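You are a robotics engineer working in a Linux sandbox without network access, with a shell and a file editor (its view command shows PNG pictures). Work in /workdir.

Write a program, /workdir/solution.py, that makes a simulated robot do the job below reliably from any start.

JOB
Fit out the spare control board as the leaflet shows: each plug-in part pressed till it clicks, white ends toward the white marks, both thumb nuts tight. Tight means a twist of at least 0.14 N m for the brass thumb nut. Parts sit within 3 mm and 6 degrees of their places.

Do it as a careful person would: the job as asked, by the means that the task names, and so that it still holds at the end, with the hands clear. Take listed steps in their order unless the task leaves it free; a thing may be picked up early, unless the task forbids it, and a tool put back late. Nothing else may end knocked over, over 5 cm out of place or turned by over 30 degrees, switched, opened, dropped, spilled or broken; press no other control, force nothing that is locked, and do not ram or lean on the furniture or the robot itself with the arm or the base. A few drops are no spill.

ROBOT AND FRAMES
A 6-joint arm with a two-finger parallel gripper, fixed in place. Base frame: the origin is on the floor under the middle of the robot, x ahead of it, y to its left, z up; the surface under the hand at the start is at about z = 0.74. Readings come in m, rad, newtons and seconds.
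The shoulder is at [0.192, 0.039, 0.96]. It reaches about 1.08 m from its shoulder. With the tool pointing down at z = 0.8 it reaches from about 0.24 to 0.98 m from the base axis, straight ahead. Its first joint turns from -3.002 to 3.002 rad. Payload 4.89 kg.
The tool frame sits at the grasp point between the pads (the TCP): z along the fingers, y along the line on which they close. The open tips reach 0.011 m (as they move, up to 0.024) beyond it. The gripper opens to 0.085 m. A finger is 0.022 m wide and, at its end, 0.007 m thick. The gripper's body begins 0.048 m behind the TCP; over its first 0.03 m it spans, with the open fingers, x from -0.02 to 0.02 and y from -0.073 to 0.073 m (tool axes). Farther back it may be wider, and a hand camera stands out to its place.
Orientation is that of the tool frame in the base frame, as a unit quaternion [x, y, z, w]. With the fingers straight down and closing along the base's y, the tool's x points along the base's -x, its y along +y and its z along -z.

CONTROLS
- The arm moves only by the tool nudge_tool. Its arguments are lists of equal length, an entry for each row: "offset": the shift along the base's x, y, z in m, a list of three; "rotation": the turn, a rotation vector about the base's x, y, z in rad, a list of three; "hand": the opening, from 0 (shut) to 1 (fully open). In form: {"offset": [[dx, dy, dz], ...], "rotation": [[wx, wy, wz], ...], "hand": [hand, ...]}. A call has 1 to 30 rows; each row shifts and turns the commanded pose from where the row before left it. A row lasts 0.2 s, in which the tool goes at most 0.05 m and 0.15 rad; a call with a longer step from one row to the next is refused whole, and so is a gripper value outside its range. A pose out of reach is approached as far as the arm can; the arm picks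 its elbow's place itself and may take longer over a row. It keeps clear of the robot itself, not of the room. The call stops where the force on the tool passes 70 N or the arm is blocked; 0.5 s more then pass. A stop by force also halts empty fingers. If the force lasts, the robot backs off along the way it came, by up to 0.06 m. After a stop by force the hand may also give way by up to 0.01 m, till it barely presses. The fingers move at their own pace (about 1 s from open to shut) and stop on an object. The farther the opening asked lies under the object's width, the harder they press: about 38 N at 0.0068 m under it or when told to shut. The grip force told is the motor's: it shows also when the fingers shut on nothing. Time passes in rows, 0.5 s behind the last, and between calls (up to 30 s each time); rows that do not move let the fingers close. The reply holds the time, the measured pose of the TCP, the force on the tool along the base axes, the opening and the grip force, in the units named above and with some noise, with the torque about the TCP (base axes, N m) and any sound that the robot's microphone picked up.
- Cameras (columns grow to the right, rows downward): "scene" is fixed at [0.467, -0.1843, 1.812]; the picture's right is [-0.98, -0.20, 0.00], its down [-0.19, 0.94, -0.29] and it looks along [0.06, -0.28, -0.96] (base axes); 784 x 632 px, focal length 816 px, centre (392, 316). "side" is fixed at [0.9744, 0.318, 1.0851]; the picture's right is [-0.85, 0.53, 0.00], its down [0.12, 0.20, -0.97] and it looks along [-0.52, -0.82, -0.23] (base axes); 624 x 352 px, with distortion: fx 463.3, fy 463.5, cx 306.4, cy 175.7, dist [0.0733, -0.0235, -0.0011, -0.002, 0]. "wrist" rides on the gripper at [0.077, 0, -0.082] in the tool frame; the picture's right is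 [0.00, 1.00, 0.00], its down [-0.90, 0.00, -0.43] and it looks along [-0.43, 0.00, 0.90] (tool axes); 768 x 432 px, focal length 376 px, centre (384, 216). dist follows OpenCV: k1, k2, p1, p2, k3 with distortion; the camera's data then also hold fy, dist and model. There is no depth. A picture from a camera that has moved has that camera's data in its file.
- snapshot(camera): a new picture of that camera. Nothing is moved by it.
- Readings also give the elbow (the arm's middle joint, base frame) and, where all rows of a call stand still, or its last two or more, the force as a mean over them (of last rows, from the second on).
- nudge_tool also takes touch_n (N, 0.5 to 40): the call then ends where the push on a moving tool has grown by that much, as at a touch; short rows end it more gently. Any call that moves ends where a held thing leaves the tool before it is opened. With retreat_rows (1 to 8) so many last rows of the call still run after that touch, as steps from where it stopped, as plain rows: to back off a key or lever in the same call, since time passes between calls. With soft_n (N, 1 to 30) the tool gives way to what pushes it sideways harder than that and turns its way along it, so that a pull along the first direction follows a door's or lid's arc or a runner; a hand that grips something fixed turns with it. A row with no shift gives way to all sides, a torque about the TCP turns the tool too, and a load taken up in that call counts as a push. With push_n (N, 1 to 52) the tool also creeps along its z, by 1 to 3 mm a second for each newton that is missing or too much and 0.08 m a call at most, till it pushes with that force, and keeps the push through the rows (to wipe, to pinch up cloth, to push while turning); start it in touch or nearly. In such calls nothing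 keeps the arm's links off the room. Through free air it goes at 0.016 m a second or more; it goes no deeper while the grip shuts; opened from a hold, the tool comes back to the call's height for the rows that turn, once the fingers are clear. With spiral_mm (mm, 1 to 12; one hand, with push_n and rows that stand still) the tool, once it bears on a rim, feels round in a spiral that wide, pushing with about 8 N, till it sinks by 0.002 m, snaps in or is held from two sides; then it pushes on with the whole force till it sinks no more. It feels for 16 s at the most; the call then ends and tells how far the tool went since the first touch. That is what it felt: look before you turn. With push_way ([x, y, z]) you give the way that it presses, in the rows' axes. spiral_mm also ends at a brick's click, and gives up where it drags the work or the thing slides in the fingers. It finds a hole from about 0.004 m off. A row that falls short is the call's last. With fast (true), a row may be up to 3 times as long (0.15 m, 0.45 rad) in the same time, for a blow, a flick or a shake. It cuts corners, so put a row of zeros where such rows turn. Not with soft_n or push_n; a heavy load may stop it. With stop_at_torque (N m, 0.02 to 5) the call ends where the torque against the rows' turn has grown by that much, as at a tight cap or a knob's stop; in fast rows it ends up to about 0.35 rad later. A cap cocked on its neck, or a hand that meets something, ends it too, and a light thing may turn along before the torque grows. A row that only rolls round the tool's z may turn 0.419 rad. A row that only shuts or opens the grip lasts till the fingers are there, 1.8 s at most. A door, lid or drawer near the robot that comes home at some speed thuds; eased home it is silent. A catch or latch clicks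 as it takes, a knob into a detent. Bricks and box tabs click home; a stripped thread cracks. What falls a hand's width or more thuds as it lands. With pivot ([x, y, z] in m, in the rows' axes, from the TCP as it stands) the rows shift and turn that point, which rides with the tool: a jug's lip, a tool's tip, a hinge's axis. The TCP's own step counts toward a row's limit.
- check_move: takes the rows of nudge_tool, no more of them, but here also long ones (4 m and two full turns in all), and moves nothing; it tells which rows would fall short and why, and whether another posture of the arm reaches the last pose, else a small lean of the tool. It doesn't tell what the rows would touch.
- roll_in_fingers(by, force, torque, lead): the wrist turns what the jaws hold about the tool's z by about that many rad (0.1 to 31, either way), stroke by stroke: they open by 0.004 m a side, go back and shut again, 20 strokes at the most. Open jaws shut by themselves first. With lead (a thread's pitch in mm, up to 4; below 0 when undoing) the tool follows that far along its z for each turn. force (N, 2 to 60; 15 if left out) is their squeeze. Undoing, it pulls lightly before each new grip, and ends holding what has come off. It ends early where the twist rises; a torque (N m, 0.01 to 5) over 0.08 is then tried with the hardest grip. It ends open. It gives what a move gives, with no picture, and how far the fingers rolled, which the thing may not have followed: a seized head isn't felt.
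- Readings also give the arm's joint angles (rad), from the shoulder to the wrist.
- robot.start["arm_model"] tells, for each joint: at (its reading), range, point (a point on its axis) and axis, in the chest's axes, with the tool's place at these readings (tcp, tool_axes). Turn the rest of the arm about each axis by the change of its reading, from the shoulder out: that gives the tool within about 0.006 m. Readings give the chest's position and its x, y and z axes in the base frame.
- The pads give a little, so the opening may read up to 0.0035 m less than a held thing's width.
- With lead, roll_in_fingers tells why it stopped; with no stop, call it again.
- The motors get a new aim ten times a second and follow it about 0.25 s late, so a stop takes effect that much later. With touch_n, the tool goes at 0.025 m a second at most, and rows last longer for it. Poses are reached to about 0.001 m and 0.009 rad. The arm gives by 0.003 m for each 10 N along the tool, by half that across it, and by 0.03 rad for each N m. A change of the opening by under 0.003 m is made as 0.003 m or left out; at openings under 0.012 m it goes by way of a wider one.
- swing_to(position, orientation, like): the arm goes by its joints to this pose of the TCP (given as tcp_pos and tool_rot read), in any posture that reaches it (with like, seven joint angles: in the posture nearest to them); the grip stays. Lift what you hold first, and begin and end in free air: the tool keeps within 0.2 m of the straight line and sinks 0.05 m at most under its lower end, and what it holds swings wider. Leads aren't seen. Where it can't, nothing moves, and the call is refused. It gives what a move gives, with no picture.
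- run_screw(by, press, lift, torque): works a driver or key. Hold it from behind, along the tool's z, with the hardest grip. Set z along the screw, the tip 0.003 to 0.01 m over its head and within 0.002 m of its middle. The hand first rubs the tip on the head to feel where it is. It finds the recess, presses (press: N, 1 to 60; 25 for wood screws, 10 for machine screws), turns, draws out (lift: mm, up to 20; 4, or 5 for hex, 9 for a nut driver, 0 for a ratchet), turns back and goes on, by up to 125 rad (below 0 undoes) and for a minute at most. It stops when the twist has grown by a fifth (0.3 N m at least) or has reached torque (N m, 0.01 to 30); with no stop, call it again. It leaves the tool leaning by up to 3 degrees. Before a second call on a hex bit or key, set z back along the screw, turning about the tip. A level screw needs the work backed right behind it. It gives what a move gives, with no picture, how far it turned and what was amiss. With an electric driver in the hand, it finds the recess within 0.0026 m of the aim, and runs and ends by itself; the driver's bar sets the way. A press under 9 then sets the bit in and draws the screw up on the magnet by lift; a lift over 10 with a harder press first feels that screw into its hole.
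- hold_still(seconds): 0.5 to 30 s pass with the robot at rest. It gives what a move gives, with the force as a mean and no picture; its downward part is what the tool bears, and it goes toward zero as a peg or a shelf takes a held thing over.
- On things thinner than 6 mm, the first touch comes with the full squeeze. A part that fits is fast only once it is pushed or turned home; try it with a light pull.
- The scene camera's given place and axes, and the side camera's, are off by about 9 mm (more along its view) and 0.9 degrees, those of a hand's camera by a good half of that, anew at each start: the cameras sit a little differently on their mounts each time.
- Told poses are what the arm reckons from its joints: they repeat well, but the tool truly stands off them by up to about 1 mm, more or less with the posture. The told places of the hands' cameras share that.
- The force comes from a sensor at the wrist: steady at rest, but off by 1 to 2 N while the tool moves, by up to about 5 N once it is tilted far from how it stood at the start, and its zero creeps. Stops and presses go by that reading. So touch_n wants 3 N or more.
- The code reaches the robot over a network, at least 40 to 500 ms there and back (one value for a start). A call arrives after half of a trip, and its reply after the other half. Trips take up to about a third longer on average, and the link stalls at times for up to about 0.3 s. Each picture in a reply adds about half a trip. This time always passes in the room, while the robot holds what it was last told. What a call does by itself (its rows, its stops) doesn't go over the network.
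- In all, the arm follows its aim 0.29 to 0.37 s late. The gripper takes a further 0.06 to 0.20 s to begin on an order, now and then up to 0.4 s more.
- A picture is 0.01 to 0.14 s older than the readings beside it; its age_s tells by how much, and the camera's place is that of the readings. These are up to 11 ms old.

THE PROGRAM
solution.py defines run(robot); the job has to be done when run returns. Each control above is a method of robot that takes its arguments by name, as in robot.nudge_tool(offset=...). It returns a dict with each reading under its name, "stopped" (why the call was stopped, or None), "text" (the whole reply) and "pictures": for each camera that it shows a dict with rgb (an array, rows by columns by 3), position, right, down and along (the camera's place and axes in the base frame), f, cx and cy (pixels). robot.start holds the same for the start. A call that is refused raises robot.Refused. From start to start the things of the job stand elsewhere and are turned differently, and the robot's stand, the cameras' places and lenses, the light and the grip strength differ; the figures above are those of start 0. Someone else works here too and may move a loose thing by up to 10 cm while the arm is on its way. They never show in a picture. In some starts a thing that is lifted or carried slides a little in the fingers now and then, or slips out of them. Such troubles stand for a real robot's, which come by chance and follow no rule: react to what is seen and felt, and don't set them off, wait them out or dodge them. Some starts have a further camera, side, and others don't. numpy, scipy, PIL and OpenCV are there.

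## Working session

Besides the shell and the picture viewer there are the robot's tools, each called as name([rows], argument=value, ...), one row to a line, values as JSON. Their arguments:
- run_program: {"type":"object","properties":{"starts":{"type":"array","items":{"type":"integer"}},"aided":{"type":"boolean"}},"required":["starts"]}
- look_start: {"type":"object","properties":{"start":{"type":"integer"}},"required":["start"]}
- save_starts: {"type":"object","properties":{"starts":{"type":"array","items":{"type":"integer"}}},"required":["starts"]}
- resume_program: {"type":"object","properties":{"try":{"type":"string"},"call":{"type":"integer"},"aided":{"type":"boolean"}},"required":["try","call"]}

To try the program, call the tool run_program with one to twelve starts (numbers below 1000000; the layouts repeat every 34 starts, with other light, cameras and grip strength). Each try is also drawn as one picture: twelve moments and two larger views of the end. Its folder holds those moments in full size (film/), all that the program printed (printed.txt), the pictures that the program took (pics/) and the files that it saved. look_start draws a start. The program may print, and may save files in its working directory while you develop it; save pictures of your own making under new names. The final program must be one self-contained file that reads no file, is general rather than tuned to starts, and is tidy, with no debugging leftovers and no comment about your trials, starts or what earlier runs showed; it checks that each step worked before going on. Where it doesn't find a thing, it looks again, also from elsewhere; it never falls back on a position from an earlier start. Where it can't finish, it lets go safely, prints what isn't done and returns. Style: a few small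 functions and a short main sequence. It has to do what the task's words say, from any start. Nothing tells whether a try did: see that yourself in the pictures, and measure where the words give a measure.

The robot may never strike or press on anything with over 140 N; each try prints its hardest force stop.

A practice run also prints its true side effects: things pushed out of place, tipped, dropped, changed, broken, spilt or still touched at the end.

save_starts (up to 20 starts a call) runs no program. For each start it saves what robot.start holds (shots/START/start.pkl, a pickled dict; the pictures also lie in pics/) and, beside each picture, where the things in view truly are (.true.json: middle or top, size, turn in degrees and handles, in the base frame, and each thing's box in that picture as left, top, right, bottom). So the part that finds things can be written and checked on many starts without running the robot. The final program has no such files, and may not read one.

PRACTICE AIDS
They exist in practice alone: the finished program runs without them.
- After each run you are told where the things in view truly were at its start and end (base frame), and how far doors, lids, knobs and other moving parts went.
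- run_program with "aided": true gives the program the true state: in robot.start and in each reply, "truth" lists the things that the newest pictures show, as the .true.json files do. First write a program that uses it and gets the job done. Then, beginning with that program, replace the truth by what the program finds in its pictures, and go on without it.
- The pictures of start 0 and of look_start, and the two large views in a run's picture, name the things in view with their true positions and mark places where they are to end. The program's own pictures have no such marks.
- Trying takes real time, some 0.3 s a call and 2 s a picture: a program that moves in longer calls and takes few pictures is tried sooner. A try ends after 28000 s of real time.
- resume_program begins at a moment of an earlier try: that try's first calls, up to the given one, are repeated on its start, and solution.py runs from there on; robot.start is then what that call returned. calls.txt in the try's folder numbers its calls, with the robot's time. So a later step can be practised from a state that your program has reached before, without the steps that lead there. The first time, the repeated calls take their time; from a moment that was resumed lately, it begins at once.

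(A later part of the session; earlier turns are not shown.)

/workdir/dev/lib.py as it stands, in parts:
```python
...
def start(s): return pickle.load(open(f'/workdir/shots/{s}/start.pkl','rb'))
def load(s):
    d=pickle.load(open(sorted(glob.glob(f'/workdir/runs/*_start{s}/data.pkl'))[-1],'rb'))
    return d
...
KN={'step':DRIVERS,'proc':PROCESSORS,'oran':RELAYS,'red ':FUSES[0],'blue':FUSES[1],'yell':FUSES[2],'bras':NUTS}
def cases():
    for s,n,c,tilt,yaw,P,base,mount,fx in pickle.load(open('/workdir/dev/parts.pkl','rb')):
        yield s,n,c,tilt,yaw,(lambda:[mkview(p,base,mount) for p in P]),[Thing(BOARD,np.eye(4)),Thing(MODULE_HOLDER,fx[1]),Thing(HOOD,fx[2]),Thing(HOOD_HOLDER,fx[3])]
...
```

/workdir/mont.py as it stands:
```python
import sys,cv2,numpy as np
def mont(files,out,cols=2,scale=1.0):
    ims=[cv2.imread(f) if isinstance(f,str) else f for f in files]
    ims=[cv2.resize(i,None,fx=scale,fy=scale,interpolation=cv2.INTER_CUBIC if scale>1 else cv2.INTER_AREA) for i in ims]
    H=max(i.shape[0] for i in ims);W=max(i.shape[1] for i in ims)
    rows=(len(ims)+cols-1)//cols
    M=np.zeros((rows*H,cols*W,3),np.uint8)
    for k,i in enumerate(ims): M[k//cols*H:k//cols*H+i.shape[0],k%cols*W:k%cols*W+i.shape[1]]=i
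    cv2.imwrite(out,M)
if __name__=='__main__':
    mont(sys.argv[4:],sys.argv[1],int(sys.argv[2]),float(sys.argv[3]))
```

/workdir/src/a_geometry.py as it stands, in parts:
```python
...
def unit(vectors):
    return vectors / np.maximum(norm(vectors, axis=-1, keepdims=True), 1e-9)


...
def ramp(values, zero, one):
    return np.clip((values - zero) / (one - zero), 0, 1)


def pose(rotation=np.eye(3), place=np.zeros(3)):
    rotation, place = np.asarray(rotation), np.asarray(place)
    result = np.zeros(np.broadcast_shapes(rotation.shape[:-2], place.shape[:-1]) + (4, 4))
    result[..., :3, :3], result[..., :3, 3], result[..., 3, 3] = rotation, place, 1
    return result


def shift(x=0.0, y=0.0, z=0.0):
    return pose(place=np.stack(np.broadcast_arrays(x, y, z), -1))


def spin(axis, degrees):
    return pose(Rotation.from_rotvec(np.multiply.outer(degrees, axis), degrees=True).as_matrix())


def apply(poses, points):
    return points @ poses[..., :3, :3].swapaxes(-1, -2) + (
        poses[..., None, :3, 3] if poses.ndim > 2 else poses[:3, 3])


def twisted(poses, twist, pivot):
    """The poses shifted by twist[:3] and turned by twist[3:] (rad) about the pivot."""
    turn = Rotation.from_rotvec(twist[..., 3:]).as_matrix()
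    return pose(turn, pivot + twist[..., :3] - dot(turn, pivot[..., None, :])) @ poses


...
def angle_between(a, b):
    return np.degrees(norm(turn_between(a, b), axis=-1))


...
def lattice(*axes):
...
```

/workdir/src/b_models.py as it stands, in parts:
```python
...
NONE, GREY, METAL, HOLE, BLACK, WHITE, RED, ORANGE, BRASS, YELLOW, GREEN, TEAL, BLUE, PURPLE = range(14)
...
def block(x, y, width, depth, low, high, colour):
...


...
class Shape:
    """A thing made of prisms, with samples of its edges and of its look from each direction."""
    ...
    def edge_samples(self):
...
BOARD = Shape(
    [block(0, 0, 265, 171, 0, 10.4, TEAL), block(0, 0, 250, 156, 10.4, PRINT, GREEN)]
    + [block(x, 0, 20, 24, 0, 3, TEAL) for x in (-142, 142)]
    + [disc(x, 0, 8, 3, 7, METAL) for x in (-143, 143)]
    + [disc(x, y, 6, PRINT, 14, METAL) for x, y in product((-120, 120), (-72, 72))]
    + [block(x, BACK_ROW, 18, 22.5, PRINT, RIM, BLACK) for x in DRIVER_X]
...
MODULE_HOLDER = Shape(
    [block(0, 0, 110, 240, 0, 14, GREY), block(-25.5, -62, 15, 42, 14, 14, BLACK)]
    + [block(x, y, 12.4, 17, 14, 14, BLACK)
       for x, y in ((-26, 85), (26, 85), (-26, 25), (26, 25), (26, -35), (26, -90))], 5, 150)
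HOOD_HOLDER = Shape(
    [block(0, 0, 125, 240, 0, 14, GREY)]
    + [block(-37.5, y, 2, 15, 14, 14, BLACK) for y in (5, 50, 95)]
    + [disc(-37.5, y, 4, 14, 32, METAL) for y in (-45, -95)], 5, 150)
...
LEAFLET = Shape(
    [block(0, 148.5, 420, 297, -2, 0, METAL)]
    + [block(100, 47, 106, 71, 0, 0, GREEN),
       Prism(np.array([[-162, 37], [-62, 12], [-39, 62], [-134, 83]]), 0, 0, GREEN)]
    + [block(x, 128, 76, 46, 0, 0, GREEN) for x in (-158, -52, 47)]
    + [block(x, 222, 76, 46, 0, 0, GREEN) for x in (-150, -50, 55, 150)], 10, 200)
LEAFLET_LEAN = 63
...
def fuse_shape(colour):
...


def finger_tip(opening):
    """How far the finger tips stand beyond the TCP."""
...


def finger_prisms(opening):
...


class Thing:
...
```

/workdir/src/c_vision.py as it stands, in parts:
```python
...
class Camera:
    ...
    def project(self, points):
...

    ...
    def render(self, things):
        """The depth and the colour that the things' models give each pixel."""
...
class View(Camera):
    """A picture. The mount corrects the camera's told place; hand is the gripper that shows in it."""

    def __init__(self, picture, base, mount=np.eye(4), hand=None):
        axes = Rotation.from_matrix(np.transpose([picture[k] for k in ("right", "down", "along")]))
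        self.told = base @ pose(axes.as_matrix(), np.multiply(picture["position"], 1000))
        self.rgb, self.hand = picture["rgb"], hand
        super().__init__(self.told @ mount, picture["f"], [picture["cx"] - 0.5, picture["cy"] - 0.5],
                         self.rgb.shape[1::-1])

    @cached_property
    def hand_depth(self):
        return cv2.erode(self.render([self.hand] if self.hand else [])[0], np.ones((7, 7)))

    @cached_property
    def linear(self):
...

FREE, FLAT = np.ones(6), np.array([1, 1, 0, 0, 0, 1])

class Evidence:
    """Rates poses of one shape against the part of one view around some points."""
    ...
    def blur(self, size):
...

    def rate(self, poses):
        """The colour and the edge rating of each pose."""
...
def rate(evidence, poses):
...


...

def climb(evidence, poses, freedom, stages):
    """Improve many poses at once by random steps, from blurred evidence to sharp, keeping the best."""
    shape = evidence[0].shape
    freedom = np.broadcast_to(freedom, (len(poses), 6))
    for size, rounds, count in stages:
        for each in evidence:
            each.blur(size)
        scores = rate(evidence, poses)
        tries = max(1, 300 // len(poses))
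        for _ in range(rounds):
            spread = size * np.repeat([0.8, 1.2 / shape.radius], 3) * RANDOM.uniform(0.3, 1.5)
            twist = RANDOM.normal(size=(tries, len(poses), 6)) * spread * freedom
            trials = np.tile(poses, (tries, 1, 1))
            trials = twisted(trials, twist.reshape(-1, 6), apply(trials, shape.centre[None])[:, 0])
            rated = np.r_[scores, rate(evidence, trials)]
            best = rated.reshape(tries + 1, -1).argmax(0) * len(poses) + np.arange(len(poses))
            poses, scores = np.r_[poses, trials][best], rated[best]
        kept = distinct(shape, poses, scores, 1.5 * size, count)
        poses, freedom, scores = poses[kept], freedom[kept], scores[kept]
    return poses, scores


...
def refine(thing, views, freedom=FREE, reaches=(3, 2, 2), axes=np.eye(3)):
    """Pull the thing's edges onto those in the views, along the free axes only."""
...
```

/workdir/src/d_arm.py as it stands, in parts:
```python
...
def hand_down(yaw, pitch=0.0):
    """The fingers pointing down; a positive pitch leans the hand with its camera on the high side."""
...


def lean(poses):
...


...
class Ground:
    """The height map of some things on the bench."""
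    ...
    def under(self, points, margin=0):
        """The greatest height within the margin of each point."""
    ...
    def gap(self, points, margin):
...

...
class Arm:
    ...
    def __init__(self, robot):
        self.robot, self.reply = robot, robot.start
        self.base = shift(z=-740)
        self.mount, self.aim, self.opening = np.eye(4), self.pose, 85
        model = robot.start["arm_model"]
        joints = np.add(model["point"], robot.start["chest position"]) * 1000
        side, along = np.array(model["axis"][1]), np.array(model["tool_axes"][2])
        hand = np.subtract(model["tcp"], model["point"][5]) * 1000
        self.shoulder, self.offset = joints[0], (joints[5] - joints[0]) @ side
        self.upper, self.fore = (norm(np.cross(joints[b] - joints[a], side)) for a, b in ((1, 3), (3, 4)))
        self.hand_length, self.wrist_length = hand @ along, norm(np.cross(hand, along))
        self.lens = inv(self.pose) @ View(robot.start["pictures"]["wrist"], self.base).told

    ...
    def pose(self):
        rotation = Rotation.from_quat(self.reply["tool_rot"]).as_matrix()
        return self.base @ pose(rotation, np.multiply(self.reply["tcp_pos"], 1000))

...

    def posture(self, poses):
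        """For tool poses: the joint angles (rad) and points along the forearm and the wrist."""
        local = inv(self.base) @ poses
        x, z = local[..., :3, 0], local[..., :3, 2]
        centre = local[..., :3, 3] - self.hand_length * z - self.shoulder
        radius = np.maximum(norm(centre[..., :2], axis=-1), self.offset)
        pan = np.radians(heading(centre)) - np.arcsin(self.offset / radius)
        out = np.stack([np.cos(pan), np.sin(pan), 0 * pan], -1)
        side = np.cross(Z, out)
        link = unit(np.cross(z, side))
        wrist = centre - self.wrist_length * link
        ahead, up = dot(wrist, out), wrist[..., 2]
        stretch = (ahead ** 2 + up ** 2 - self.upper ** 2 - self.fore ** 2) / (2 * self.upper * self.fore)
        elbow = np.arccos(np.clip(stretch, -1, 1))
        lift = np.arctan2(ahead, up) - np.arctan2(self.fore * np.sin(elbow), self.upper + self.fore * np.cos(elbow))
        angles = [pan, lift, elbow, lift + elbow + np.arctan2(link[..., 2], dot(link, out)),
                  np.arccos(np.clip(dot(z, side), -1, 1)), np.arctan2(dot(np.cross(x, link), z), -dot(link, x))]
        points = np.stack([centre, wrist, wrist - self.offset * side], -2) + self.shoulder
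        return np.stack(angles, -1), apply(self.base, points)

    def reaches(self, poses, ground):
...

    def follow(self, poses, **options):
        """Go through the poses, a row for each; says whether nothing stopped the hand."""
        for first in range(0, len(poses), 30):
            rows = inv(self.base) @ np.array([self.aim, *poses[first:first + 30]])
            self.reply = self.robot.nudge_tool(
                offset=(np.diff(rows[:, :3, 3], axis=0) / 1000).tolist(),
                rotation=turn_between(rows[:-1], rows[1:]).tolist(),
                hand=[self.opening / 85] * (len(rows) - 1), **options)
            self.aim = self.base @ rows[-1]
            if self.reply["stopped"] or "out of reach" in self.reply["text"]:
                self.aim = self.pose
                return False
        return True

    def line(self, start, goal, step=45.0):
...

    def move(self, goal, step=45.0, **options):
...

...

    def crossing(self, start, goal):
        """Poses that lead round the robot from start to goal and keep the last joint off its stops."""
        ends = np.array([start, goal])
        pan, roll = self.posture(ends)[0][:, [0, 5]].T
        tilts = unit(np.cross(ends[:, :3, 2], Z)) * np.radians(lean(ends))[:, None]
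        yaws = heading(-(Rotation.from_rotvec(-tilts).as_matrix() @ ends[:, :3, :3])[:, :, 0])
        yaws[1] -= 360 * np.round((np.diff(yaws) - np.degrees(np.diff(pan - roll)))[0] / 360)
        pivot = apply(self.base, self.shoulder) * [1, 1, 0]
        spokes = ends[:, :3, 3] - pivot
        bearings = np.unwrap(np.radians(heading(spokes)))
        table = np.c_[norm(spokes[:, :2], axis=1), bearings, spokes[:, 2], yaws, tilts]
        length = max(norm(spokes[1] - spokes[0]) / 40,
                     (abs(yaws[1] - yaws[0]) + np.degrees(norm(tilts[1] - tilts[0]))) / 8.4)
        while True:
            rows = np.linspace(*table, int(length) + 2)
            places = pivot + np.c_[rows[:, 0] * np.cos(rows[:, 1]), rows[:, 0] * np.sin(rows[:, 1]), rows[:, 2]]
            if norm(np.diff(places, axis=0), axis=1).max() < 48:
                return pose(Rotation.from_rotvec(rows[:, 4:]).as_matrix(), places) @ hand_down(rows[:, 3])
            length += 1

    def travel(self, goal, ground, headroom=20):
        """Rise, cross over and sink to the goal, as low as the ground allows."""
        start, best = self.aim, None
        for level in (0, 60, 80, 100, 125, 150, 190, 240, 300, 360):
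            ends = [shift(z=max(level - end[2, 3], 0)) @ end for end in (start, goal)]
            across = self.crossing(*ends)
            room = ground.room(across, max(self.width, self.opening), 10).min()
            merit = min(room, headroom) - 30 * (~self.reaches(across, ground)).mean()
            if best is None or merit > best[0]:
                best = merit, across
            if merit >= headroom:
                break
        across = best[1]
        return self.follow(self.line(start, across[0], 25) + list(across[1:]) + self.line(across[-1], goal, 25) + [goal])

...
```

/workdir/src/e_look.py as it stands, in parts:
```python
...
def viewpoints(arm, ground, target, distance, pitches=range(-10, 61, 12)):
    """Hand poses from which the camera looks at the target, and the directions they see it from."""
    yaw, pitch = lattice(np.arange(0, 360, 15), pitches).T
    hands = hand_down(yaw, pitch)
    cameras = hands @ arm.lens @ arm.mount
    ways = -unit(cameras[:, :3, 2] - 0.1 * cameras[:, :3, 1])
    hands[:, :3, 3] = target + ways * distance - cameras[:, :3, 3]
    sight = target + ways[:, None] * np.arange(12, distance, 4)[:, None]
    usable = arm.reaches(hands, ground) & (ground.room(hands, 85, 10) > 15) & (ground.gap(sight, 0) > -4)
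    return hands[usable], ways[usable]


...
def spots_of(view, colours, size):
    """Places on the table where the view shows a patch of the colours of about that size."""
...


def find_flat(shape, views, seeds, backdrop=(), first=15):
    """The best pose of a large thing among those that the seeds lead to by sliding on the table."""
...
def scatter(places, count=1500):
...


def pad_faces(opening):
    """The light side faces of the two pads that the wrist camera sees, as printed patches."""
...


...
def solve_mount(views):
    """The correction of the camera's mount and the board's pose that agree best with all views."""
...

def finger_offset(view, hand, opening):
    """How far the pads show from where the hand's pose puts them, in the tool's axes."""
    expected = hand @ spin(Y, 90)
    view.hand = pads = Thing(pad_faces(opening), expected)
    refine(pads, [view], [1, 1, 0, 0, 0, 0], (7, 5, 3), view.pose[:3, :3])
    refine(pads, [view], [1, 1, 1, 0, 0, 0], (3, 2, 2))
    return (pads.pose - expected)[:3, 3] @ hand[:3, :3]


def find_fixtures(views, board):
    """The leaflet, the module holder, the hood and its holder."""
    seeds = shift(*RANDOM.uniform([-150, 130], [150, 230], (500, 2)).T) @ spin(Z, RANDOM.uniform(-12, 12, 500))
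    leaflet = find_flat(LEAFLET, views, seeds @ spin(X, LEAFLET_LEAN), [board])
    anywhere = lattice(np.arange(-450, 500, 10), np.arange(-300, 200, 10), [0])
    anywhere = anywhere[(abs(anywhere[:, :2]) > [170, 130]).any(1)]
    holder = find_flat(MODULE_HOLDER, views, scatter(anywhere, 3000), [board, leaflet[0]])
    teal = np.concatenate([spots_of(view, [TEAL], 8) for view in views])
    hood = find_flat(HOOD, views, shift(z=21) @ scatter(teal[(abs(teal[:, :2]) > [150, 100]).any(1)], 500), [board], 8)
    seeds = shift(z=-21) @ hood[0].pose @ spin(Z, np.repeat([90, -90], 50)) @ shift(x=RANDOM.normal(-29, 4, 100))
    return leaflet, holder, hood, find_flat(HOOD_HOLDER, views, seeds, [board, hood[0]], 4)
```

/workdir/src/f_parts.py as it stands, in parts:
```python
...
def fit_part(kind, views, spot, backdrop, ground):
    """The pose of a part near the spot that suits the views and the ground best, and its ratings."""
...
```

```bash
cd /workdir/dev; cat > t11.py <<'E'
from lib import *
import collections
R=collections.defaultdict(list)
X_={'proc':['blue','step'],'blue':['proc'],'bras':['yell','oran'],'yell':['bras'],'oran':['red ','bras','step'],'step':['proc'],'red ':['oran']}
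for i,(s,n,c,tilt,yaw,V,back) in enumerate(cases()):
    if i%2 and n[:4] in('step','oran','red '): continue
    V=V(); g=Ground(back)
    for o in X_[n[:4]]:
        f,flat,col,edg,sup,M,P=fit_part(KN[o],V,c+RANDOM.normal(0,2.5,3),back,g); R[n[:4],o].append((col,edg,sup,col+edg+sup))
    if i%6==0:
        e=c+[32,0,0]; e[2]=g.under(e)+8
        for o in ('step','proc'):
            f,flat,col,edg,sup,M,P=fit_part(KN[o],V,e,back,g)
            if norm(f.centre-c)>20: R['none',o].append((col,edg,sup,col+edg+sup))
for k,v in R.items(): print(k,len(v),'max',np.max(v,0),'mean',np.mean(v,0))
E
OMP_NUM_THREADS=1 python3 t11.py
```

```text
('proc', 'blue') 11 max [1.   0.72 0.54 1.65] mean [0.66 0.43 0.33 1.41]
('proc', 'step') 11 max [0.36 1.11 0.56 1.87] mean [-0.01  0.81  0.41  1.21]
('none', 'step') 13 max [0.58 0.94 0.67 2.2 ] mean [-0.1   0.36  0.25  0.51]
('bras', 'yell') 19 max [-0.01  0.57  0.48  0.76] mean [-0.21  0.24  0.37  0.4 ]
('bras', 'oran') 19 max [0.06 0.3  0.4  0.47] mean [-0.2   0.11  0.27  0.18]
('blue', 'proc') 7 max [0.57 0.83 0.33 0.98] mean [-0.09  0.36  0.19  0.46]
('step', 'proc') 13 max [0.56 0.86 0.43 1.47] mean [0.02 0.62 0.3  0.94]
('none', 'proc') 8 max [0.1  1.15 0.47 1.05] mean [-0.3   0.48  0.22  0.4 ]
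('oran', 'red ') 9 max [-0.    0.87  0.49  0.94] mean [-0.35  0.44  0.34  0.42]
('oran', 'bras') 9 max [0.   1.01 0.68 0.51] mean [-0.65  0.3   0.28 -0.06]
('oran', 'step') 9 max [0.63 1.1  0.48 1.11] mean [-0.3   0.56  0.3   0.56]
('yell', 'bras') 6 max [0.28 0.74 0.52 1.31] mean [-0.28  0.46  0.41  0.59]
('red ', 'oran') 4 max [-0.08  0.32  0.31  0.29] mean [-0.59  0.22  0.24 -0.14]
```

```bash
cd /workdir/dev; cat > t12.py <<'E'
from lib import *
B=pickle.load(open('boards.pkl','rb')); print(type(B), list(B.items())[:1] if isinstance(B,dict) else B[:1])
E
python3 t12.py; ls ../shots | tr '\n' ' '; cat t1.py | head -20
```

```text
<class 'dict'> [(0, array([[  -0.7 ,    0.71,    0.  ,  511.67],
       [  -0.71,   -0.7 ,    0.  , -573.44],
       [   0.  ,    0.  ,    1.  ,  740.  ],
       [   0.  ,    0.  ,    0.  ,    1.  ]]))]
0 1 10 11 12 13 14 15 16 17 18 19 2 20 21 22 23 24 25 26 27 28 29 3 30 31 32 33 4 5 6 7 8 9 from lib import *
def find_board(view):
    green=np.uint8(np.maximum(view.likeness(GREEN),view.likeness(TEAL))>0)
    scale=view.focal/(view.pose[2,3]-TABLE)*-view.pose[2,2]
    dens=cv2.GaussianBlur(np.float32(green),(0,0),30*scale)
    v,u=np.nonzero(dens>0.5)
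    if not len(u): return None,0
    k=RANDOM.integers(len(u),size=1500)
    P=view.on_level(np.c_[u,v][k],TABLE+10); P[:,2]=TABLE
    seeds=pose(place=P)@spin(Z,RANDOM.uniform(0,360,1500))
    ev=[Evidence(BOARD,view,P)]
    poses,sc=climb(ev,seeds,FLAT,((15,6,100),(7,10,20),(3,10,5),(1.5,10,3)))
    return poses,sc
T=[]
for s in range(34):
    t=time.time(); v=View(start(s)['pictures']['scene']); poses,sc=find_board(v)
    b=Thing(BOARD,poses[0]); q=refine(b,[v],np.array([1,1,1,0,0,1]))
    print(s,sc,round(q,2),b.pose[:3,3].round(),round(heading(b.pose[:3,1]),1),round(time.time()-t,1))
    T.append(overlay(v,[b],1,(b.centre,260),txt=f'{s} {sc[0]:.2f} {q:.2f}'))
mont(T,'../tmp/a.png',7)
```

```bash
cd /workdir/dev; cat > t12.py <<'E'
from lib import *
B=pickle.load(open('boards.pkl','rb')); T=[]
for s in range(0,34,3):
    v=View(start(s)['pictures']['scene'],inv(B[s]))
    g=np.stack(np.meshgrid(np.arange(-560,700,3.),np.arange(420,-480,-3.)),-1); P=np.concatenate([g,0*g[...,:1]],-1)
    T.append(cv2.remap(v.rgb[...,::-1].copy(),np.float32(v.project(P)),None,cv2.INTER_LINEAR))
mont(T,'../tmp/a.png',4)
E
python3 t12.py
```

```text
(no output)
```

View /workdir/tmp/a.png

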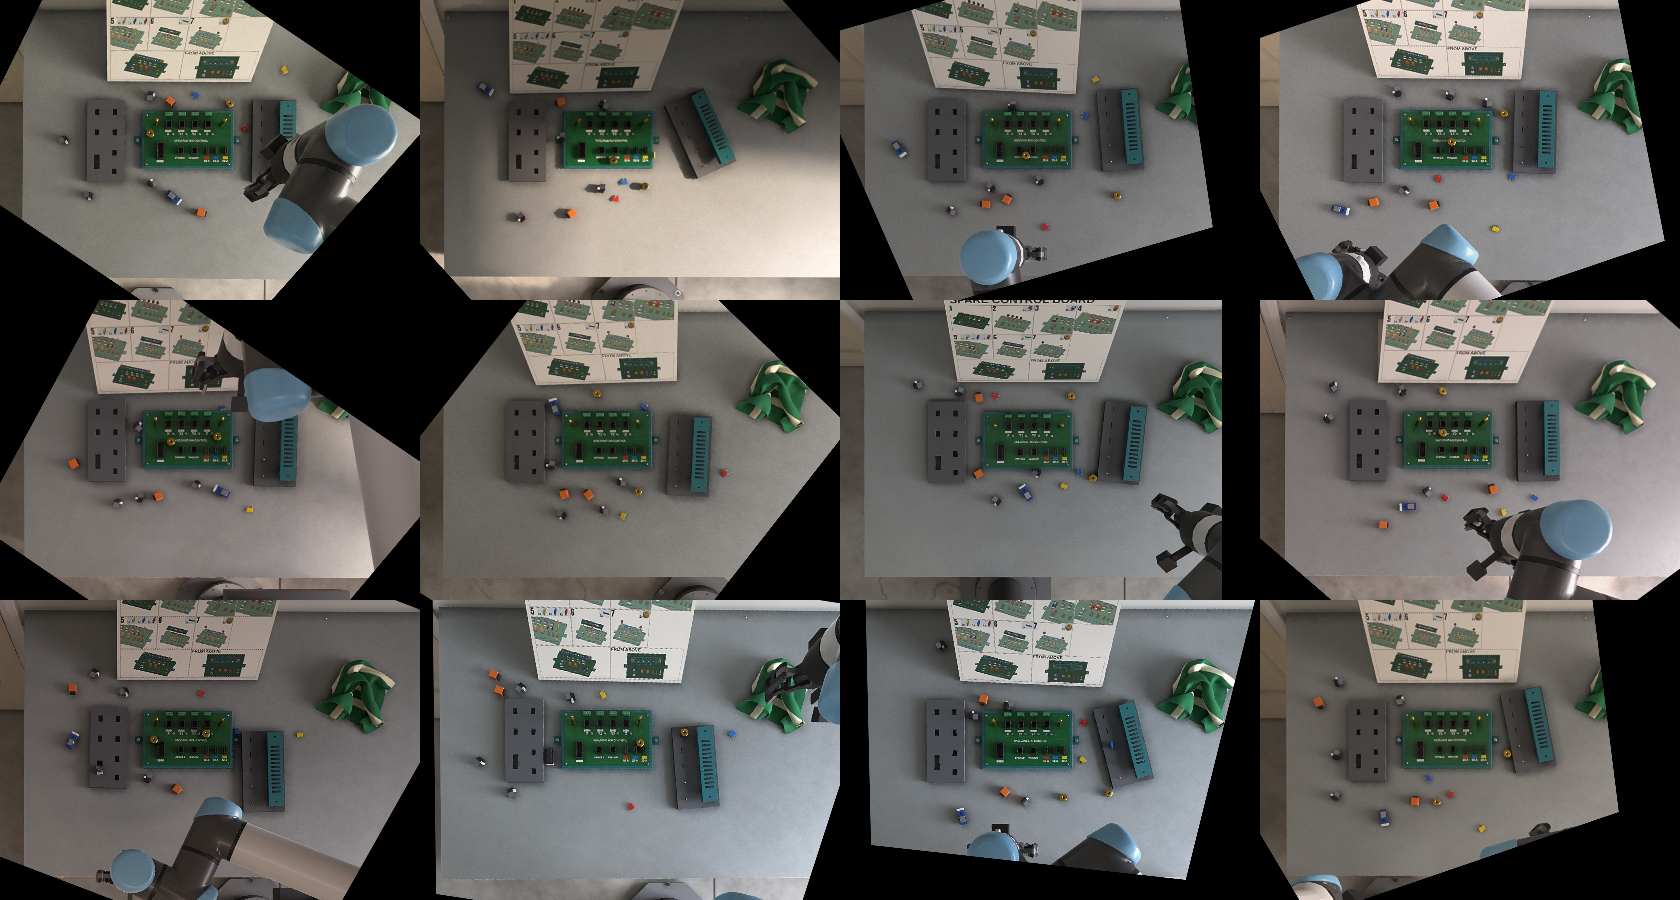

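```bash
cd /workdir; python3 - <<'E'
p='src/c_vision.py'; s=open(p).read()
s=s.replace("def climb(evidence, poses, freedom, stages):","def climb(evidence, poses, freedom, stages, axes=np.eye(3)):")
s=s.replace("    freedom = np.broadcast_to(freedom, (len(poses), 6))\n","")
s=s.replace('''            twist = RANDOM.normal(size=(tries, len(poses), 6)) * spread * freedom
            trials = np.tile(poses, (tries, 1, 1))
            trials = twisted(trials, twist.reshape(-1, 6), apply''','''            trials = np.tile(poses, (tries, 1, 1))
            twist = (RANDOM.normal(size=(len(trials), 6)) * spread * freedom) @ np.kron(np.eye(2), axes.T)
            trials = twisted(trials, twist, apply''')
s=s.replace("poses, freedom, scores = poses[kept], freedom[kept], scores[kept]","poses, scores = poses[kept], scores[kept]")
s=s.replace("FREE, FLAT = np.ones(6), np.array([1, 1, 0, 0, 0, 1])","FREE, FLAT, LEVEL, ACROSS = (1,) * 6, (1, 1, 0, 0, 0, 1), (1, 1, 1, 0, 0, 1), (1, 1, 0, 0, 0, 0)")
s+='''

def track(thing, view, freedom, axes, backdrop=()):
    """Follow a thing that is about where it is thought to be; says how well its edges then fit."""
    evidence = [Evidence(thing.shape, view, thing.centre + 5 * DIRECTIONS, backdrop)]
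    thing.pose = climb(evidence, thing.pose[None], freedom, [(1.2, 3, 1), (0.6, 4, 1)], axes)[0][0]
    return refine(thing, [view], freedom, axes=axes)
'''
open(p,'w').write(s)
E
cat > src/f_parts.py <<'E'


# ---------------------------------------------------------------- kinds of parts

def grounded(shape, poses, level=0.0):
    """The poses raised or lowered till the shape stands on that level."""
    return shift(z=level - apply(poses, shape.corners)[..., 2].min(-1)) @ poses


def centred(shape, poses, places):
    return pose(poses[..., :3, :3], places - poses[..., :3, :3] @ shape.centre)


def face_grips(axis, width, low, high):
    """Tool poses whose pads cover enough of a face, and how poor a hold each of them gives."""
    low, high, tip = np.array(low), np.array(high), finger_tip(width)
    flip, angle, aside, depth = lattice([0, 180], np.arange(0, 360, 10), np.arange(-12, 13, 3),
                                        np.arange(-3, 14, 1.5)).T
    square = pose(np.c_[np.cross(axis, Z), axis, Z], (low + high) / 2)
    grips = square @ spin(Z, flip) @ spin(Y, angle) @ shift(aside, 0, depth - tip)
    across, up = lattice(*[np.linspace(0.05, 0.95, 10)] * 2).T
    points = low + (high - low) * np.c_[across, across, up]
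    local = apply(inv(grips), points)
    inside = np.minimum(11 - abs(local[..., 0]), tip - local[..., 2])
    share = ramp(inside, -0.3, 0.7)
    area = norm((high - low)[:2]) * (high - low)[2]
    off_centre = norm(share @ points / (share.sum(1, keepdims=True) + 1e-9) - points.mean(0), axis=1)
    costs = 2 * ramp(share.mean(1) * area, min(area, 200), 0) ** 2 + off_centre / 8 + (aside / 25) ** 2
    usable = (share.mean(1) * area > min(0.18 * area, 35)) & (inside.max(1) > 1.8)
    return grips[usable], np.full(usable.sum(), width), costs[usable]


class Kind:
    """A kind of part: the colours that betray it, its seats on the board, the ways it rests on a
    table, and its faces for the pads (closing axis, width and two corners). It looks alike after
    each of its turns about z. A kind that goes on the posts is held squarely from above."""

    def __init__(self, name, shape, colours, seats, rests, faces, turns=1, on_posts=False):
        self.name, self.shape, self.colours, self.faces, self.on_posts = name, shape, colours, faces, on_posts
        self.seats = [shift(*seat) for seat in seats]
        self.rests = grounded(shape, np.array(rests))
        self.alike = spin(Z, np.arange(turns) * 360 / turns)

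    @cached_property
    def grips(self):
        """Tool poses in the part's frame, their widths and their costs."""
        return [np.concatenate(column) for column in zip(*(face_grips(*face) for face in self.faces))]

    def nearest_rest(self, place):
        ups = (self.rests[:, None] @ self.alike)[..., 2, :3].reshape(-1, 3) @ place[:3, :3].T
        up = ups[ups[:, 2].argmax()]
        turn = spin(unit(np.cross(up, Z)), np.degrees(np.arccos(min(up[2], 1))))
        return centred(self.shape, turn @ place, apply(place, self.shape.centre))


DRIVERS = Kind("stepper driver", DRIVER, [PURPLE, BLACK], [(x, BACK_ROW, SEAT) for x in DRIVER_X],
               spin(Y, [0, 96, -96, 180]),
               [(X, 16.6, (0, -11.3, 6), (0, 11.3, 12.7)), (Y, 22.7, (-8, 0, 6), (8, 0, 12.7))])
PROCESSORS = Kind("processor", PROCESSOR, [BLUE, BLACK], [(PROCESSOR_X, FRONT_ROW, SEAT)],
                  spin(Y, [0, 66, -66, 180]),
                  [(X, 20.8, (0, -12, 6), (0, 12, 12.8)), (Y, 48.6, (-10, 0, 6), (10, 0, 12.8))])
RELAYS = Kind("relay", RELAY, [ORANGE], [(x, FRONT_ROW, SEAT) for x in RELAY_X],
              [*spin(Y, [0, 90, 180]), spin(X, 90)],
              [(X, 17, (0, -10, 6), (0, 10, 28)), (Y, 20, (-8.5, 0, 6), (8.5, 0, 28))], 2)
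FUSES = [Kind(f"{COLOURS[colour]} fuse", fuse_shape(colour), [colour], [(x, FRONT_ROW, SEAT)], spin(Y, [87]),
              [(Y, 19.2, (-2.3, 0, 6), (2.3, 0, 18.5)), (X, 5, (0, -9, 6), (0, 9, 18.5))], 2)
         for colour, x in FUSE_X.items()]
HOODS = Kind("hood", HOOD, [TEAL], [(0, BACK_ROW, 43)], spin(Y, [0]), [(Y, 44, (-11, 0, 1), (11, 0, 13))], 2, True)
NUTS = Kind("thumb nut", NUT, [BRASS], [(x, BACK_ROW, 56) for x in POST_X], spin(Y, [0, 90, 180]),
            [(Y, 21.7, (-3, 0, 4.5), (3, 0, 13.5))], 16, True)
KINDS = [DRIVERS, PROCESSORS, RELAYS, *FUSES, HOODS, NUTS]


class Part(Thing):
    def __init__(self, kind, place):
        super().__init__(kind.shape, place)
        self.kind, self.seated = kind, False


def fit_part(kind, views, spot, backdrop, ground):
    """The part near the spot in the pose that suits the views and the ground best, and its merit."""
    shape = kind.shape
    evidence = [Evidence(shape, view, spot + 12 * DIRECTIONS, backdrop) for view in views]

    def search(turns, freedom, count):
        seeds = centred(shape, turns, spot + RANDOM.normal(0, 3, (len(turns), 3)))
        seeds = seeds if freedom is FREE else grounded(shape, seeds, ground.under(spot))
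        stages = [(3, 4, 40 * count), (2, 7, 15 * count), (1.2, 9, 4 * count), (0.6, 10, count)]
        return [Part(kind, found) for found in climb(evidence, seeds, freedom, stages)[0]]

    tumbled = search(pose(Rotation.random(2000, RANDOM).as_matrix()), FREE, 8)
    resting = [Part(kind, kind.nearest_rest(tumbled[0].pose))]
    resting += [search(spin(Z, np.arange(0, 360, 3)) @ rest, FLAT, 1)[0] for rest in kind.rests]
    fits = tumbled + resting
    merit = np.array([refine(fit, views, LEVEL if fit in resting else FREE) for fit in fits])
    poses = np.array([fit.pose for fit in fits])
    for each in evidence:
        each.blur(0)
    merit += rate(evidence, poses)
    points = apply(poses, shape.edge_samples[0])
    on_level = np.ptp(ground.under(points, 2), axis=1) < 1
    likely = [fit in resting for fit in fits] * (0.1 + 0.4 * on_level) - 0.3 * ramp(abs(ground.gap(points, 0)), 1.5, 3.5)
    best = (merit + likely).argmax()
    return fits[best], merit[best]
E
cat > src/h_plan.py <<'E'


# ---------------------------------------------------------------- choosing grips

Move = namedtuple("Move", "hand width opening goal release to_seat")
CLEARANCES = ((4, 0, 4), (5, 1, 1.2), (8, 2, 0.4), (12, 3, 0))
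REGRASP = 1.5


def way_out(hands):
    """The steepest way up along which the fingers slide off what they hold."""
    across = hands[..., :3, 1]
    return unit(Z - across * across[..., 2:])


def hold_costs(arm, kind, places, ground, ample=0.5):
    """For each place of a part and each grip: what holding it there costs, infinity where the hand
    does not fit or reach, and how far the jaws can open there."""
    grips, widths, poorness = kind.grips
    costs, openings = np.full((2, len(places), len(grips)), np.inf)
    down, across = places[:, 2, :3] @ grips[:, :3, 2].T, places[:, 2, :3] @ grips[:, :3, 1].T
    place, grip = np.nonzero((down < -0.3) & (abs(across) < 0.8))
    hands = places[place] @ grips[grip]
    live = apply(hands, np.array([[-11, 0, 21], [11, 0, 21], [97, 0, -62]]))[..., 2].min(1) > -3
    for height in (0, 50):
        live[live] = arm.reaches(shift(z=height) @ hands[live], ground)
    for width in set(widths):
        left = np.flatnonzero(live & (widths[grip] == width))
        for extra, margin, penalty in CLEARANCES:
            room = np.minimum(*(ground.room(hands[left], width + more, margin) for more in (0, extra)))
            slanted = np.flatnonzero(abs(hands[left, 2, 1]) > 0.15)
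            lifted = pose(place=20 * way_out(hands[left[slanted]])) @ hands[left[slanted]]
            room[slanted] = np.minimum(room[slanted], ground.room(lifted, width + extra, margin))
            left, room = left[room > 0.3], room[room > 0.3]
            cost = penalty + poorness[grip[left]] + (lean(hands[left]) / 75) ** 2 + ample * ramp(room, 2, 0.3)
            better = cost < costs[place[left], grip[left]]
            cells = place[left[better]], grip[left[better]]
            costs[cells], openings[cells] = cost[better], width + extra
    return costs, openings


def seat_costs(arm, kind, seats, ground):
    """As hold_costs, for pressing a part home, which wants a firm and upright hold."""
    costs, openings = hold_costs(arm, kind, seats, ground, 1.5)
    grips, _, poorness = kind.grips
    if kind.on_posts:
        costs[:, (lean(grips) > 1) | (norm(grips[:, :2, 3], axis=1) > 0.5)] = np.inf
    return costs + poorness + (lean(grips) / 30) ** 2, openings


def free_spots(arm, ground):
    """Open places on the table within easy reach, the best first."""
    spots = lattice(np.arange(-400, 400, 10), np.arange(-330, -100, 10), [0])
    clear = sum(ground.under(spots, margin) == 0 for margin in (25, 40, 60, 80, 110))
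    reach = norm(spots[:, :2] - arm.base[:2, 3], axis=1)
    merit = clear - 6 * ramp(reach, 520, 380) - 6 * ramp(reach, 720, 900) - norm(spots, axis=1) / 300
    return spots[np.argsort(-merit)]


def plan_move(arm, part, seat, ground, shy):
    """The first move on the cheapest way to the seat, through regrasps on the table where needed;
    with no seat, a move onto the table. Shyness varies the choice when a move has gone wrong."""
    kind = part.kind
    grips, widths, _ = kind.grips
    starts, goals = part.pose @ kind.alike, (kind.seats[0] if seat is None else seat) @ kind.alike
    now, openings = hold_costs(arm, kind, starts, ground)
    now = now + shy * RANDOM.uniform(size=now.shape)
    final, releases = seat_costs(arm, kind, goals, ground)
    direct = final.min(0)
    if seat is None or (now + direct).min() > REGRASP:
        turns = (spin(Z, np.arange(0, 360, 30))[:, None] @ kind.rests).reshape(-1, 4, 4)
        stations = grounded(kind.shape, centred(kind.shape, turns, free_spots(arm, ground)[0]))
        there, widest = hold_costs(arm, kind, stations, ground)
        onward = np.minimum(direct, 50)
        for _ in range(3):
            through = there + REGRASP + (there + onward).min(1, initial=60)[:, None]
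            onward = np.minimum(onward, through.min(0))
        direct = direct + (np.inf if seat is None else 0)
        final, releases = np.r_[final + (np.inf if seat is None else 0), through], np.r_[releases, widest]
        goals = np.r_[goals, stations]
    total = now + final.min(0)
    start, grip = np.unravel_index(total.argmin(), total.shape)
    goal = final[:, grip].argmin()
    if np.isinf(total[start, grip]):
        return None
    return Move(starts[start] @ grips[grip], widths[grip], openings[start, grip], goals[goal] @ grips[grip],
                releases[goal, grip], goal < len(starts))
E
cd dev; cat > t13.py <<'E'
from lib import *
class R: pass
B=pickle.load(open('boards.pkl','rb'))
for k in KINDS: print(k.name,len(k.grips[0]),end='; ')
print()
leaf=Thing(LEAFLET,shift(y=160)@spin(X,63))
for s in range(0,34,int(sys.argv[1])):
    r=R(); r.start=start(s); arm=Arm(r); arm.base=inv(B[s])@arm.base
    th=[Thing(BOARD,np.eye(4)),leaf,Thing(MODULE_HOLDER,shift(-230)),Thing(HOOD_HOLDER,shift(250))]; line=f'{s} {arm.base[:2,3].round()}'
    for k in KINDS:
        for seat in k.seats:
            g=Ground(th); c,o=seat_costs(arm,k,seat@k.alike,g); i,j=np.unravel_index(c.argmin(),c.shape); G=k.grips[0]
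            line+=f' {k.name[:2]} {c.min():.1f}'
            if 'fuse' in k.name:
                there=hold_costs(arm,k,grounded(k.shape,centred(k.shape,spin(Z,np.arange(0,360,30))@k.rests[0],free_spots(arm,g)[0])),g)[0].min(0)
                t=there+c.min(0); j=t.argmin(); line+=f'({t.min():.1f} {lean(G[j]):.0f})'
            th.append(Thing(k.shape,seat))
    print(line)
E
time OMP_NUM_THREADS=1 python3 t13.py 3
```

```text
stepper driver 14096; processor 14080; relay 15528; red fuse 14296; blue fuse 14296; yellow fuse 14296; hood 7552; thumb nut 6708; 
0 [ -51. -767.] st inf st 9.1 st 9.1 st 10.5 pr 7.5 re 4.2 re 5.6 re 6.5(inf 180) bl 6.9(inf 180) ye 6.9(inf 180) ho inf th inf th inf
3 [ 336. -650.] st inf st 9.1 st 9.1 st inf pr 8.9 re 5.6 re 4.2 re 5.2(inf 180) bl 5.6(inf 180) ye 5.6(inf 180) ho inf th inf th inf
6 [ 187. -778.] st inf st inf st inf st inf pr inf re inf re 7.3 re 6.8(inf 180) bl 5.6(inf 180) ye 5.6(inf 180) ho inf th inf th inf
9 [ 345. -710.] st inf st inf st inf st inf pr inf re inf re 5.7 re 6.5(inf 180) bl 6.9(inf 180) ye inf(inf 180) ho inf th inf th inf
12 [ 238. -622.] st 8.3 st inf st inf st inf pr 7.5 re 4.2 re 3.0 re 3.9(inf 180) bl 4.4(inf 180) ye 4.4(inf 180) ho inf th inf th inf
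15 [ 364. -698.] st inf st inf st inf st inf pr inf re inf re 5.7 re 6.5(inf 180) bl 6.9(inf 180) ye 8.2(inf 180) ho inf th inf th inf
18 [ -79. -705.] st inf st inf st 9.1 st 9.1 pr 7.5 re 4.2 re 4.2 re 5.2(inf 180) bl 5.6(inf 180) ye 5.6(inf 180) ho inf th inf th inf
21 [ -55. -792.] st inf st inf st inf st inf pr inf re 7.3 re 7.3 re 6.5(inf 180) bl 6.9(inf 180) ye 6.9(inf 180) ho inf th inf th inf
24 [ 390. -594.] st inf st 9.1 st inf st 8.5 pr 8.9 re 5.6 re 4.2 re 5.2(inf 180) bl 5.6(inf 180) ye 5.6(inf 180) ho inf th inf th inf
27 [ 319. -669.] st inf st 9.1 st inf st inf pr 8.9 re 5.6 re 4.2 re 5.2(inf 180) bl 5.6(inf 180) ye 5.6(inf 180) ho inf th inf th inf
30 [ 303. -611.] st 8.7 st 9.1 st 7.6 st inf pr 7.5 re 4.2 re 4.2 re 3.9(inf 180) bl 4.4(inf 180) ye 4.4(inf 180) ho inf th inf th inf
33 [-319. -659.] st 8.7 st 9.1 st 9.1 st 9.1 pr 7.5 re 4.2 re 4.2 re 6.5(inf 180) bl 6.9(inf 180) ye 6.9(inf 180) ho inf th inf th inf
real	0m17.378s
user	0m16.547s
sys	0m0.772s
```

```bash
cd /workdir/dev; sed -i 's/arm.base=inv(B\[s\])@arm.base/arm.base=inv(B[s])/' t13.py; time OMP_NUM_THREADS=1 python3 t13.py 3
```

```text
stepper driver 14096; processor 14080; relay 15528; red fuse 14296; blue fuse 14296; yellow fuse 14296; hood 7552; thumb nut 6708; 
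0 [ -51. -767.] st 0.8 st 0.8 st 0.8 st 0.8 pr 0.7 re 0.3 re 0.3 re 0.5(5.9 20) bl 0.6(5.9 20) ye 0.6(5.9 20) ho 0.0 th 0.0 th 0.0
3 [ 336. -650.] st 0.8 st 0.8 st 0.8 st 0.8 pr 0.7 re 0.3 re 0.3 re 0.5(5.9 20) bl 0.6(5.9 20) ye 0.6(5.9 20) ho 0.0 th 0.0 th 0.0
6 [ 187. -778.] st 0.8 st 0.8 st 0.8 st 0.8 pr 0.7 re 0.3 re 0.3 re 0.5(5.9 20) bl 0.6(5.9 20) ye 0.6(5.9 20) ho 0.0 th 0.0 th 0.0
9 [ 345. -710.] st 0.8 st 0.8 st 0.8 st 0.8 pr 0.7 re 0.3 re 0.3 re 0.5(5.9 20) bl 0.6(5.9 20) ye 0.6(5.9 20) ho 0.0 th 0.0 th 0.0
12 [ 238. -622.] st 0.8 st 0.8 st 0.8 st 0.8 pr 0.7 re 0.3 re 0.3 re 0.5(5.9 20) bl 0.6(5.9 20) ye 0.6(5.9 20) ho 0.0 th 0.0 th 0.0
15 [ 364. -698.] st 0.8 st 0.8 st 0.8 st 0.8 pr 0.7 re 0.3 re 0.3 re 0.5(5.9 20) bl 0.6(5.9 20) ye 0.6(5.9 20) ho 0.0 th 0.0 th 0.0
18 [ -79. -705.] st 0.8 st 0.8 st 0.8 st 0.8 pr 0.7 re 0.3 re 0.3 re 0.5(5.9 20) bl 0.6(5.9 20) ye 0.6(5.9 20) ho 0.0 th 0.0 th 0.0
21 [ -55. -792.] st 0.8 st 0.8 st 0.8 st 0.8 pr 0.7 re 0.3 re 0.3 re 0.5(5.9 20) bl 0.6(5.9 20) ye 0.6(5.9 20) ho 0.0 th 0.0 th 0.0
24 [ 390. -594.] st 0.8 st 0.8 st 0.8 st 0.8 pr 0.7 re 0.3 re 0.3 re 0.5(5.9 20) bl 0.6(5.9 20) ye 0.6(5.9 20) ho 0.0 th 0.0 th 0.0
27 [ 319. -669.] st 0.8 st 0.8 st 0.8 st 0.8 pr 0.7 re 0.3 re 0.3 re 0.5(5.9 20) bl 0.6(5.9 20) ye 0.6(5.9 20) ho 0.0 th 0.0 th 0.0
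30 [ 303. -611.] st 0.8 st 0.8 st 0.8 st 0.8 pr 0.7 re 0.3 re 0.3 re 0.5(5.9 20) bl 0.6(5.9 20) ye 0.6(5.9 20) ho 0.0 th 0.0 th 0.0
33 [-319. -659.] st 0.8 st 0.8 st 0.8 st 0.8 pr 0.7 re 0.3 re 0.3 re 0.5(5.9 20) bl 0.6(5.9 20) ye 0.6(5.9 20) ho 0.0 th 0.0 th 0.0
real	2m4.431s
user	1m50.892s
sys	0m13.484s
```

```bash
cd /workdir; python3 - <<'E'
p='src/d_arm.py'; s=open(p).read()
s=s.replace('''        self.base = shift(z=-740)
        self.mount, self.aim, self.opening = np.eye(4), self.pose, 85
''','''        self.base, self.mount, self.fingers = shift(z=-740), np.eye(4), np.eye(4)
        self.aim, self.opening, self.load = self.pose, 85, None
''')
s=s.replace("return self.base @ pose(rotation, np.multiply(self.reply[\"tcp_pos\"], 1000))","return self.base @ pose(rotation, np.multiply(self.reply[\"tcp_pos\"], 1000)) @ self.fingers")
s=s.replace('''    def posture(self, poses):''','''    def rebase(self, origin):
        self.base, self.aim = inv(origin) @ self.base, inv(origin) @ self.aim

    def posture(self, poses):''')
s=s.replace('''            rows = inv(self.base) @ np.array([self.aim, *poses[first:first + 30]])
''','''            aims = np.array([self.aim, *poses[first:first + 30]])
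            rows = inv(self.base) @ aims @ inv(self.fingers)
''').replace("            self.aim = self.base @ rows[-1]\n","            self.aim = aims[-1]\n")
s=s.replace('''    def crossing(self''','''    def close_in(self, goal, way, distances):
        """Come warily to the goal from along the way, leg by leg, making up for the joints' lag."""
        return all(self.move(self.aim @ inv(self.pose) @ shift(*way * distance) @ goal, 3, touch_n=6)
                   for distance in distances)

    def feel(self, way, distance):
        """Sink against the way till something is touched; says whether it was."""
        return not self.move(shift(*way * -distance) @ self.aim, 1, touch_n=3.5)

    def crossing(self''')
i=s.index("    def travel(self")
s=s[:i]+'''    def travel(self, goal, ground, headroom=30):
        """Rise, cross over and sink to the goal, as low as the ground allows."""
        start, best = self.aim, None
        for level in (0, 60, 80, 100, 125, 150, 190, 240, 300, 360):
            across = self.crossing(*(shift(z=max(level - end[2, 3], 0)) @ end for end in (start, goal)))
            room = ground.room(across, max(self.width, self.opening), 10).min()
            if self.load is not None:
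                room = min(room, ground.gap(apply(across, self.load), 15).min())
            merit = min(room, headroom) - 30 * (~self.reaches(across, ground)).mean()
            if best is None or merit > best[0]:
                best = merit, across
            if merit >= headroom:
                break
        across = best[1]
        return self.follow([*self.line(start, across[0], 25), *across[1:], *self.line(across[-1], goal, 25), goal])

    def look(self):
        hand = Thing(Shape(finger_prisms(self.width), 2), self.pose)
        return View(self.robot.snapshot(camera="wrist")["pictures"]["wrist"], self.base, self.mount, [hand])
'''
open(p,'w').write(s)

p='src/c_vision.py'; s=open(p).read()
s=s.replace('''"""A picture. The mount corrects the camera's told place; hand is the gripper that shows in it."""''','''"""A picture. The mount corrects the camera's told place; the cover hides what lies behind it."""''')
s=s.replace("mount=np.eye(4), hand=None):","mount=np.eye(4), cover=()):").replace('self.rgb, self.hand = picture["rgb"], hand','self.rgb = picture["rgb"]')
s=s.replace('''                         self.rgb.shape[1::-1])

    @cached_property
    def hand_depth(self):
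        return cv2.erode(self.render([self.hand] if self.hand else [])[0], np.ones((7, 7)))
''','''                         self.rgb.shape[1::-1])
        self.hide(cover)

    def hide(self, cover):
        self.cover = list(cover)
        self.cover_depth = cv2.erode(self.render(cover)[0], np.ones((7, 7)))
''').replace("hand_depth","cover_depth")
s=s.replace("    shown &= (view.cover_depth[v, u] > depth) | (thing is view.hand)\n","    shown &= view.cover_depth[v, u] > depth\n")
open(p,'w').write(s)

p='src/e_look.py'; s=open(p).read()
s=s.replace("(ground.room(hands, 85, 10) > 15)","(ground.room(hands, 85, 10) > 25)")
i=s.index("def finger_offset"); 
s=s[:i]+'''def finger_offset(view):
    """How far the pads show from where the hand's pose puts them, in the tool's axes."""
    hand = view.cover[0]
    opening = 2 * hand.shape.corners[:, 1].max() - 62
    expected = hand.pose @ spin(Y, 90)
    pads = Thing(pad_faces(opening), expected)
    view.hide([])
    refine(pads, [view], ACROSS, (7, 5, 3), view.pose[:3, :3])
    refine(pads, [view], SHIFTS, (3, 2, 2))
    return (pads.pose - expected)[:3, 3] @ hand.pose[:3, :3]
'''
open(p,'w').write(s)
E
cat dev/t3.py; grep -n "finger_offset" dev/*.py | head
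```

```text
from lib import *
out={};A=[]
for s in STARTS:
    t0=time.time(); d=load(s); P=[p for p in d['shots'] if p['tag']=='cal']; V=[mkview(p,d['base']) for p in P]
    mount,b=solve_mount(V); base=inv(b)@d['base']; O=[]
    for p in P:
        v=mkview(p,base,mount); O.append(finger_offset(v,v.told@inv(d['lens']),v.width))
    O=np.array(O); A.append(O); out[s]=(base,mount,np.median(O,0))
    print(s,inv(base)[:3,3],'85:',O[:4].mean(0),O[:4].std(0),'40:',O[4:6].mean(0),'20:',O[6:].mean(0))
A=np.array(A); print(A.mean(0)); print(A.std(0))
pickle.dump(out,open('cal.pkl','wb'))
dev/t3.py:7:        v=mkview(p,base,mount); O.append(finger_offset(v,v.told@inv(d['lens']),v.width))
```

```bash
cd /workdir; python3 - <<'E'
p='src/c_vision.py'; s=open(p).read()
s=s.replace("FREE, FLAT, LEVEL, ACROSS = (1,) * 6, (1, 1, 0, 0, 0, 1), (1, 1, 1, 0, 0, 1), (1, 1, 0, 0, 0, 0)",
"FREE, LEVEL, FLAT = (1, 1, 1, 1, 1, 1), (1, 1, 1, 0, 0, 1), (1, 1, 0, 0, 0, 1)\nSHIFTS, ACROSS = (1, 1, 1, 0, 0, 0), (1, 1, 0, 0, 0, 0)")
open(p,'w').write(s)
p='src/b_models.py'; s=open(p).read()
s=s.replace('''    [block(0, 0, 125, 240, 0, 14, GREY)]
''','''    [block(0, 0, 125, 240, 0, 14, GREY)]
''')
open(p,'w').write(s)
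p='src/e_look.py'; s=open(p).read()
i=s.index("def finger_offset"); 
s=s[:i]+'''def finger_offset(view, hand, opening):
    """How far the pads show from where the hand's pose puts them, in the tool's axes."""
    expected = hand @ spin(Y, 90)
    pads = Thing(pad_faces(opening), expected)
    view.hide([])
    refine(pads, [view], ACROSS, (7, 5, 3), view.pose[:3, :3])
    refine(pads, [view], SHIFTS, (3, 2, 2))
    return (pads.pose - expected)[:3, 3] @ hand[:3, :3]


def tour_board(arm, ground):
    """Views of the board from all sides, each with the hand's pose and opening."""
    for yaw, pitch, distance, arm.opening in (
            (90, 25, 240, 85), (180, 25, 210, 85), (270, 25, 240, 85), (0, 25, 210, 85),
            (0, 55, 190, 40), (90, 0, 190, 40), (180, 55, 190, 20), (270, 45, 190, 20)):
        hands, _ = viewpoints(arm, ground, 30 * Z, distance, [pitch])
        if len(hands):
            arm.travel(hands[angle_between(hands, hand_down(yaw, pitch)).argmin()], ground)
            yield arm.look(), arm.pose, arm.width
    arm.opening = 85


def calibrate(arm, ground):
    """Move the frame onto the board, and measure how the wrist camera and the fingers truly sit."""
    for swing in (-40, 80, -40):
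        scene = View(arm.robot.snapshot(camera="scene")["pictures"]["scene"], arm.base)
        spots = spots_of(scene, (GREEN, TEAL), 30)
        board, score = find_flat(BOARD, [scene], scatter(spots)) if len(spots) else (None, 0)
        if score > 2:
            arm.rebase(board.pose)
            shots = list(tour_board(arm, ground))
            if solution := solve_mount([view for view, _, _ in shots]):
                arm.mount, origin = solution
                for view, _, _ in shots:
                    view.pose = view.told @ arm.mount
                arm.fingers = shift(*np.median([finger_offset(*shot) for shot in shots], 0))
                arm.lens, arm.aim = inv(arm.fingers) @ arm.lens, arm.aim @ arm.fingers
                arm.rebase(origin)
                return True
        aside = arm.base @ spin(Z, swing) @ inv(arm.base) @ shift(z=max(330 - arm.aim[2, 3], 0)) @ arm.aim
        arm.travel(aside, Ground([]))
    return False


def find_furniture(views, board):
    """The leaflet and the two holders, as far as they show."""
    seeds = shift(*RANDOM.uniform([-150, 130], [150, 230], (500, 2)).T) @ spin(Z, RANDOM.uniform(-12, 12, 500))
    found = [find_flat(LEAFLET, views, seeds @ spin(X, LEAFLET_LEAN), [board])[0]]
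    anywhere = lattice(np.arange(-450, 500, 10), np.arange(-300, 200, 10), [0])
    anywhere = anywhere[(abs(anywhere[:, :2]) > [170, 130]).any(1)]
    for shape in (MODULE_HOLDER, HOOD_HOLDER):
        found.append(find_flat(shape, views, scatter(anywhere, 3000), [board, *found])[0])
    return found
'''
open(p,'w').write(s)
E
ls runs/009_start4/pics | head -40 | tr '\n' ' '
```

```text
000_scene.json 000_scene.png 000_side.json 000_side.png 000_wrist.json 000_wrist.png 012_wrist.json 012_wrist.png 019_wrist.json 019_wrist.png 030_wrist.json 030_wrist.png 032_side.json 032_side.png 040_wrist.json 040_wrist.png 042_side.json 042_side.png 047_wrist.json 047_wrist.png 059_wrist.json 059_wrist.png 066_wrist.json 066_wrist.png 077_wrist.json 077_wrist.png 079_side.json 079_side.png 085_wrist.json 085_wrist.png 089_wrist.json 089_wrist.png 093_wrist.json 093_wrist.png 097_wrist.json 097_wrist.png 101_wrist.json 101_wrist.png 105_wrist.json 105_wrist.png 
```

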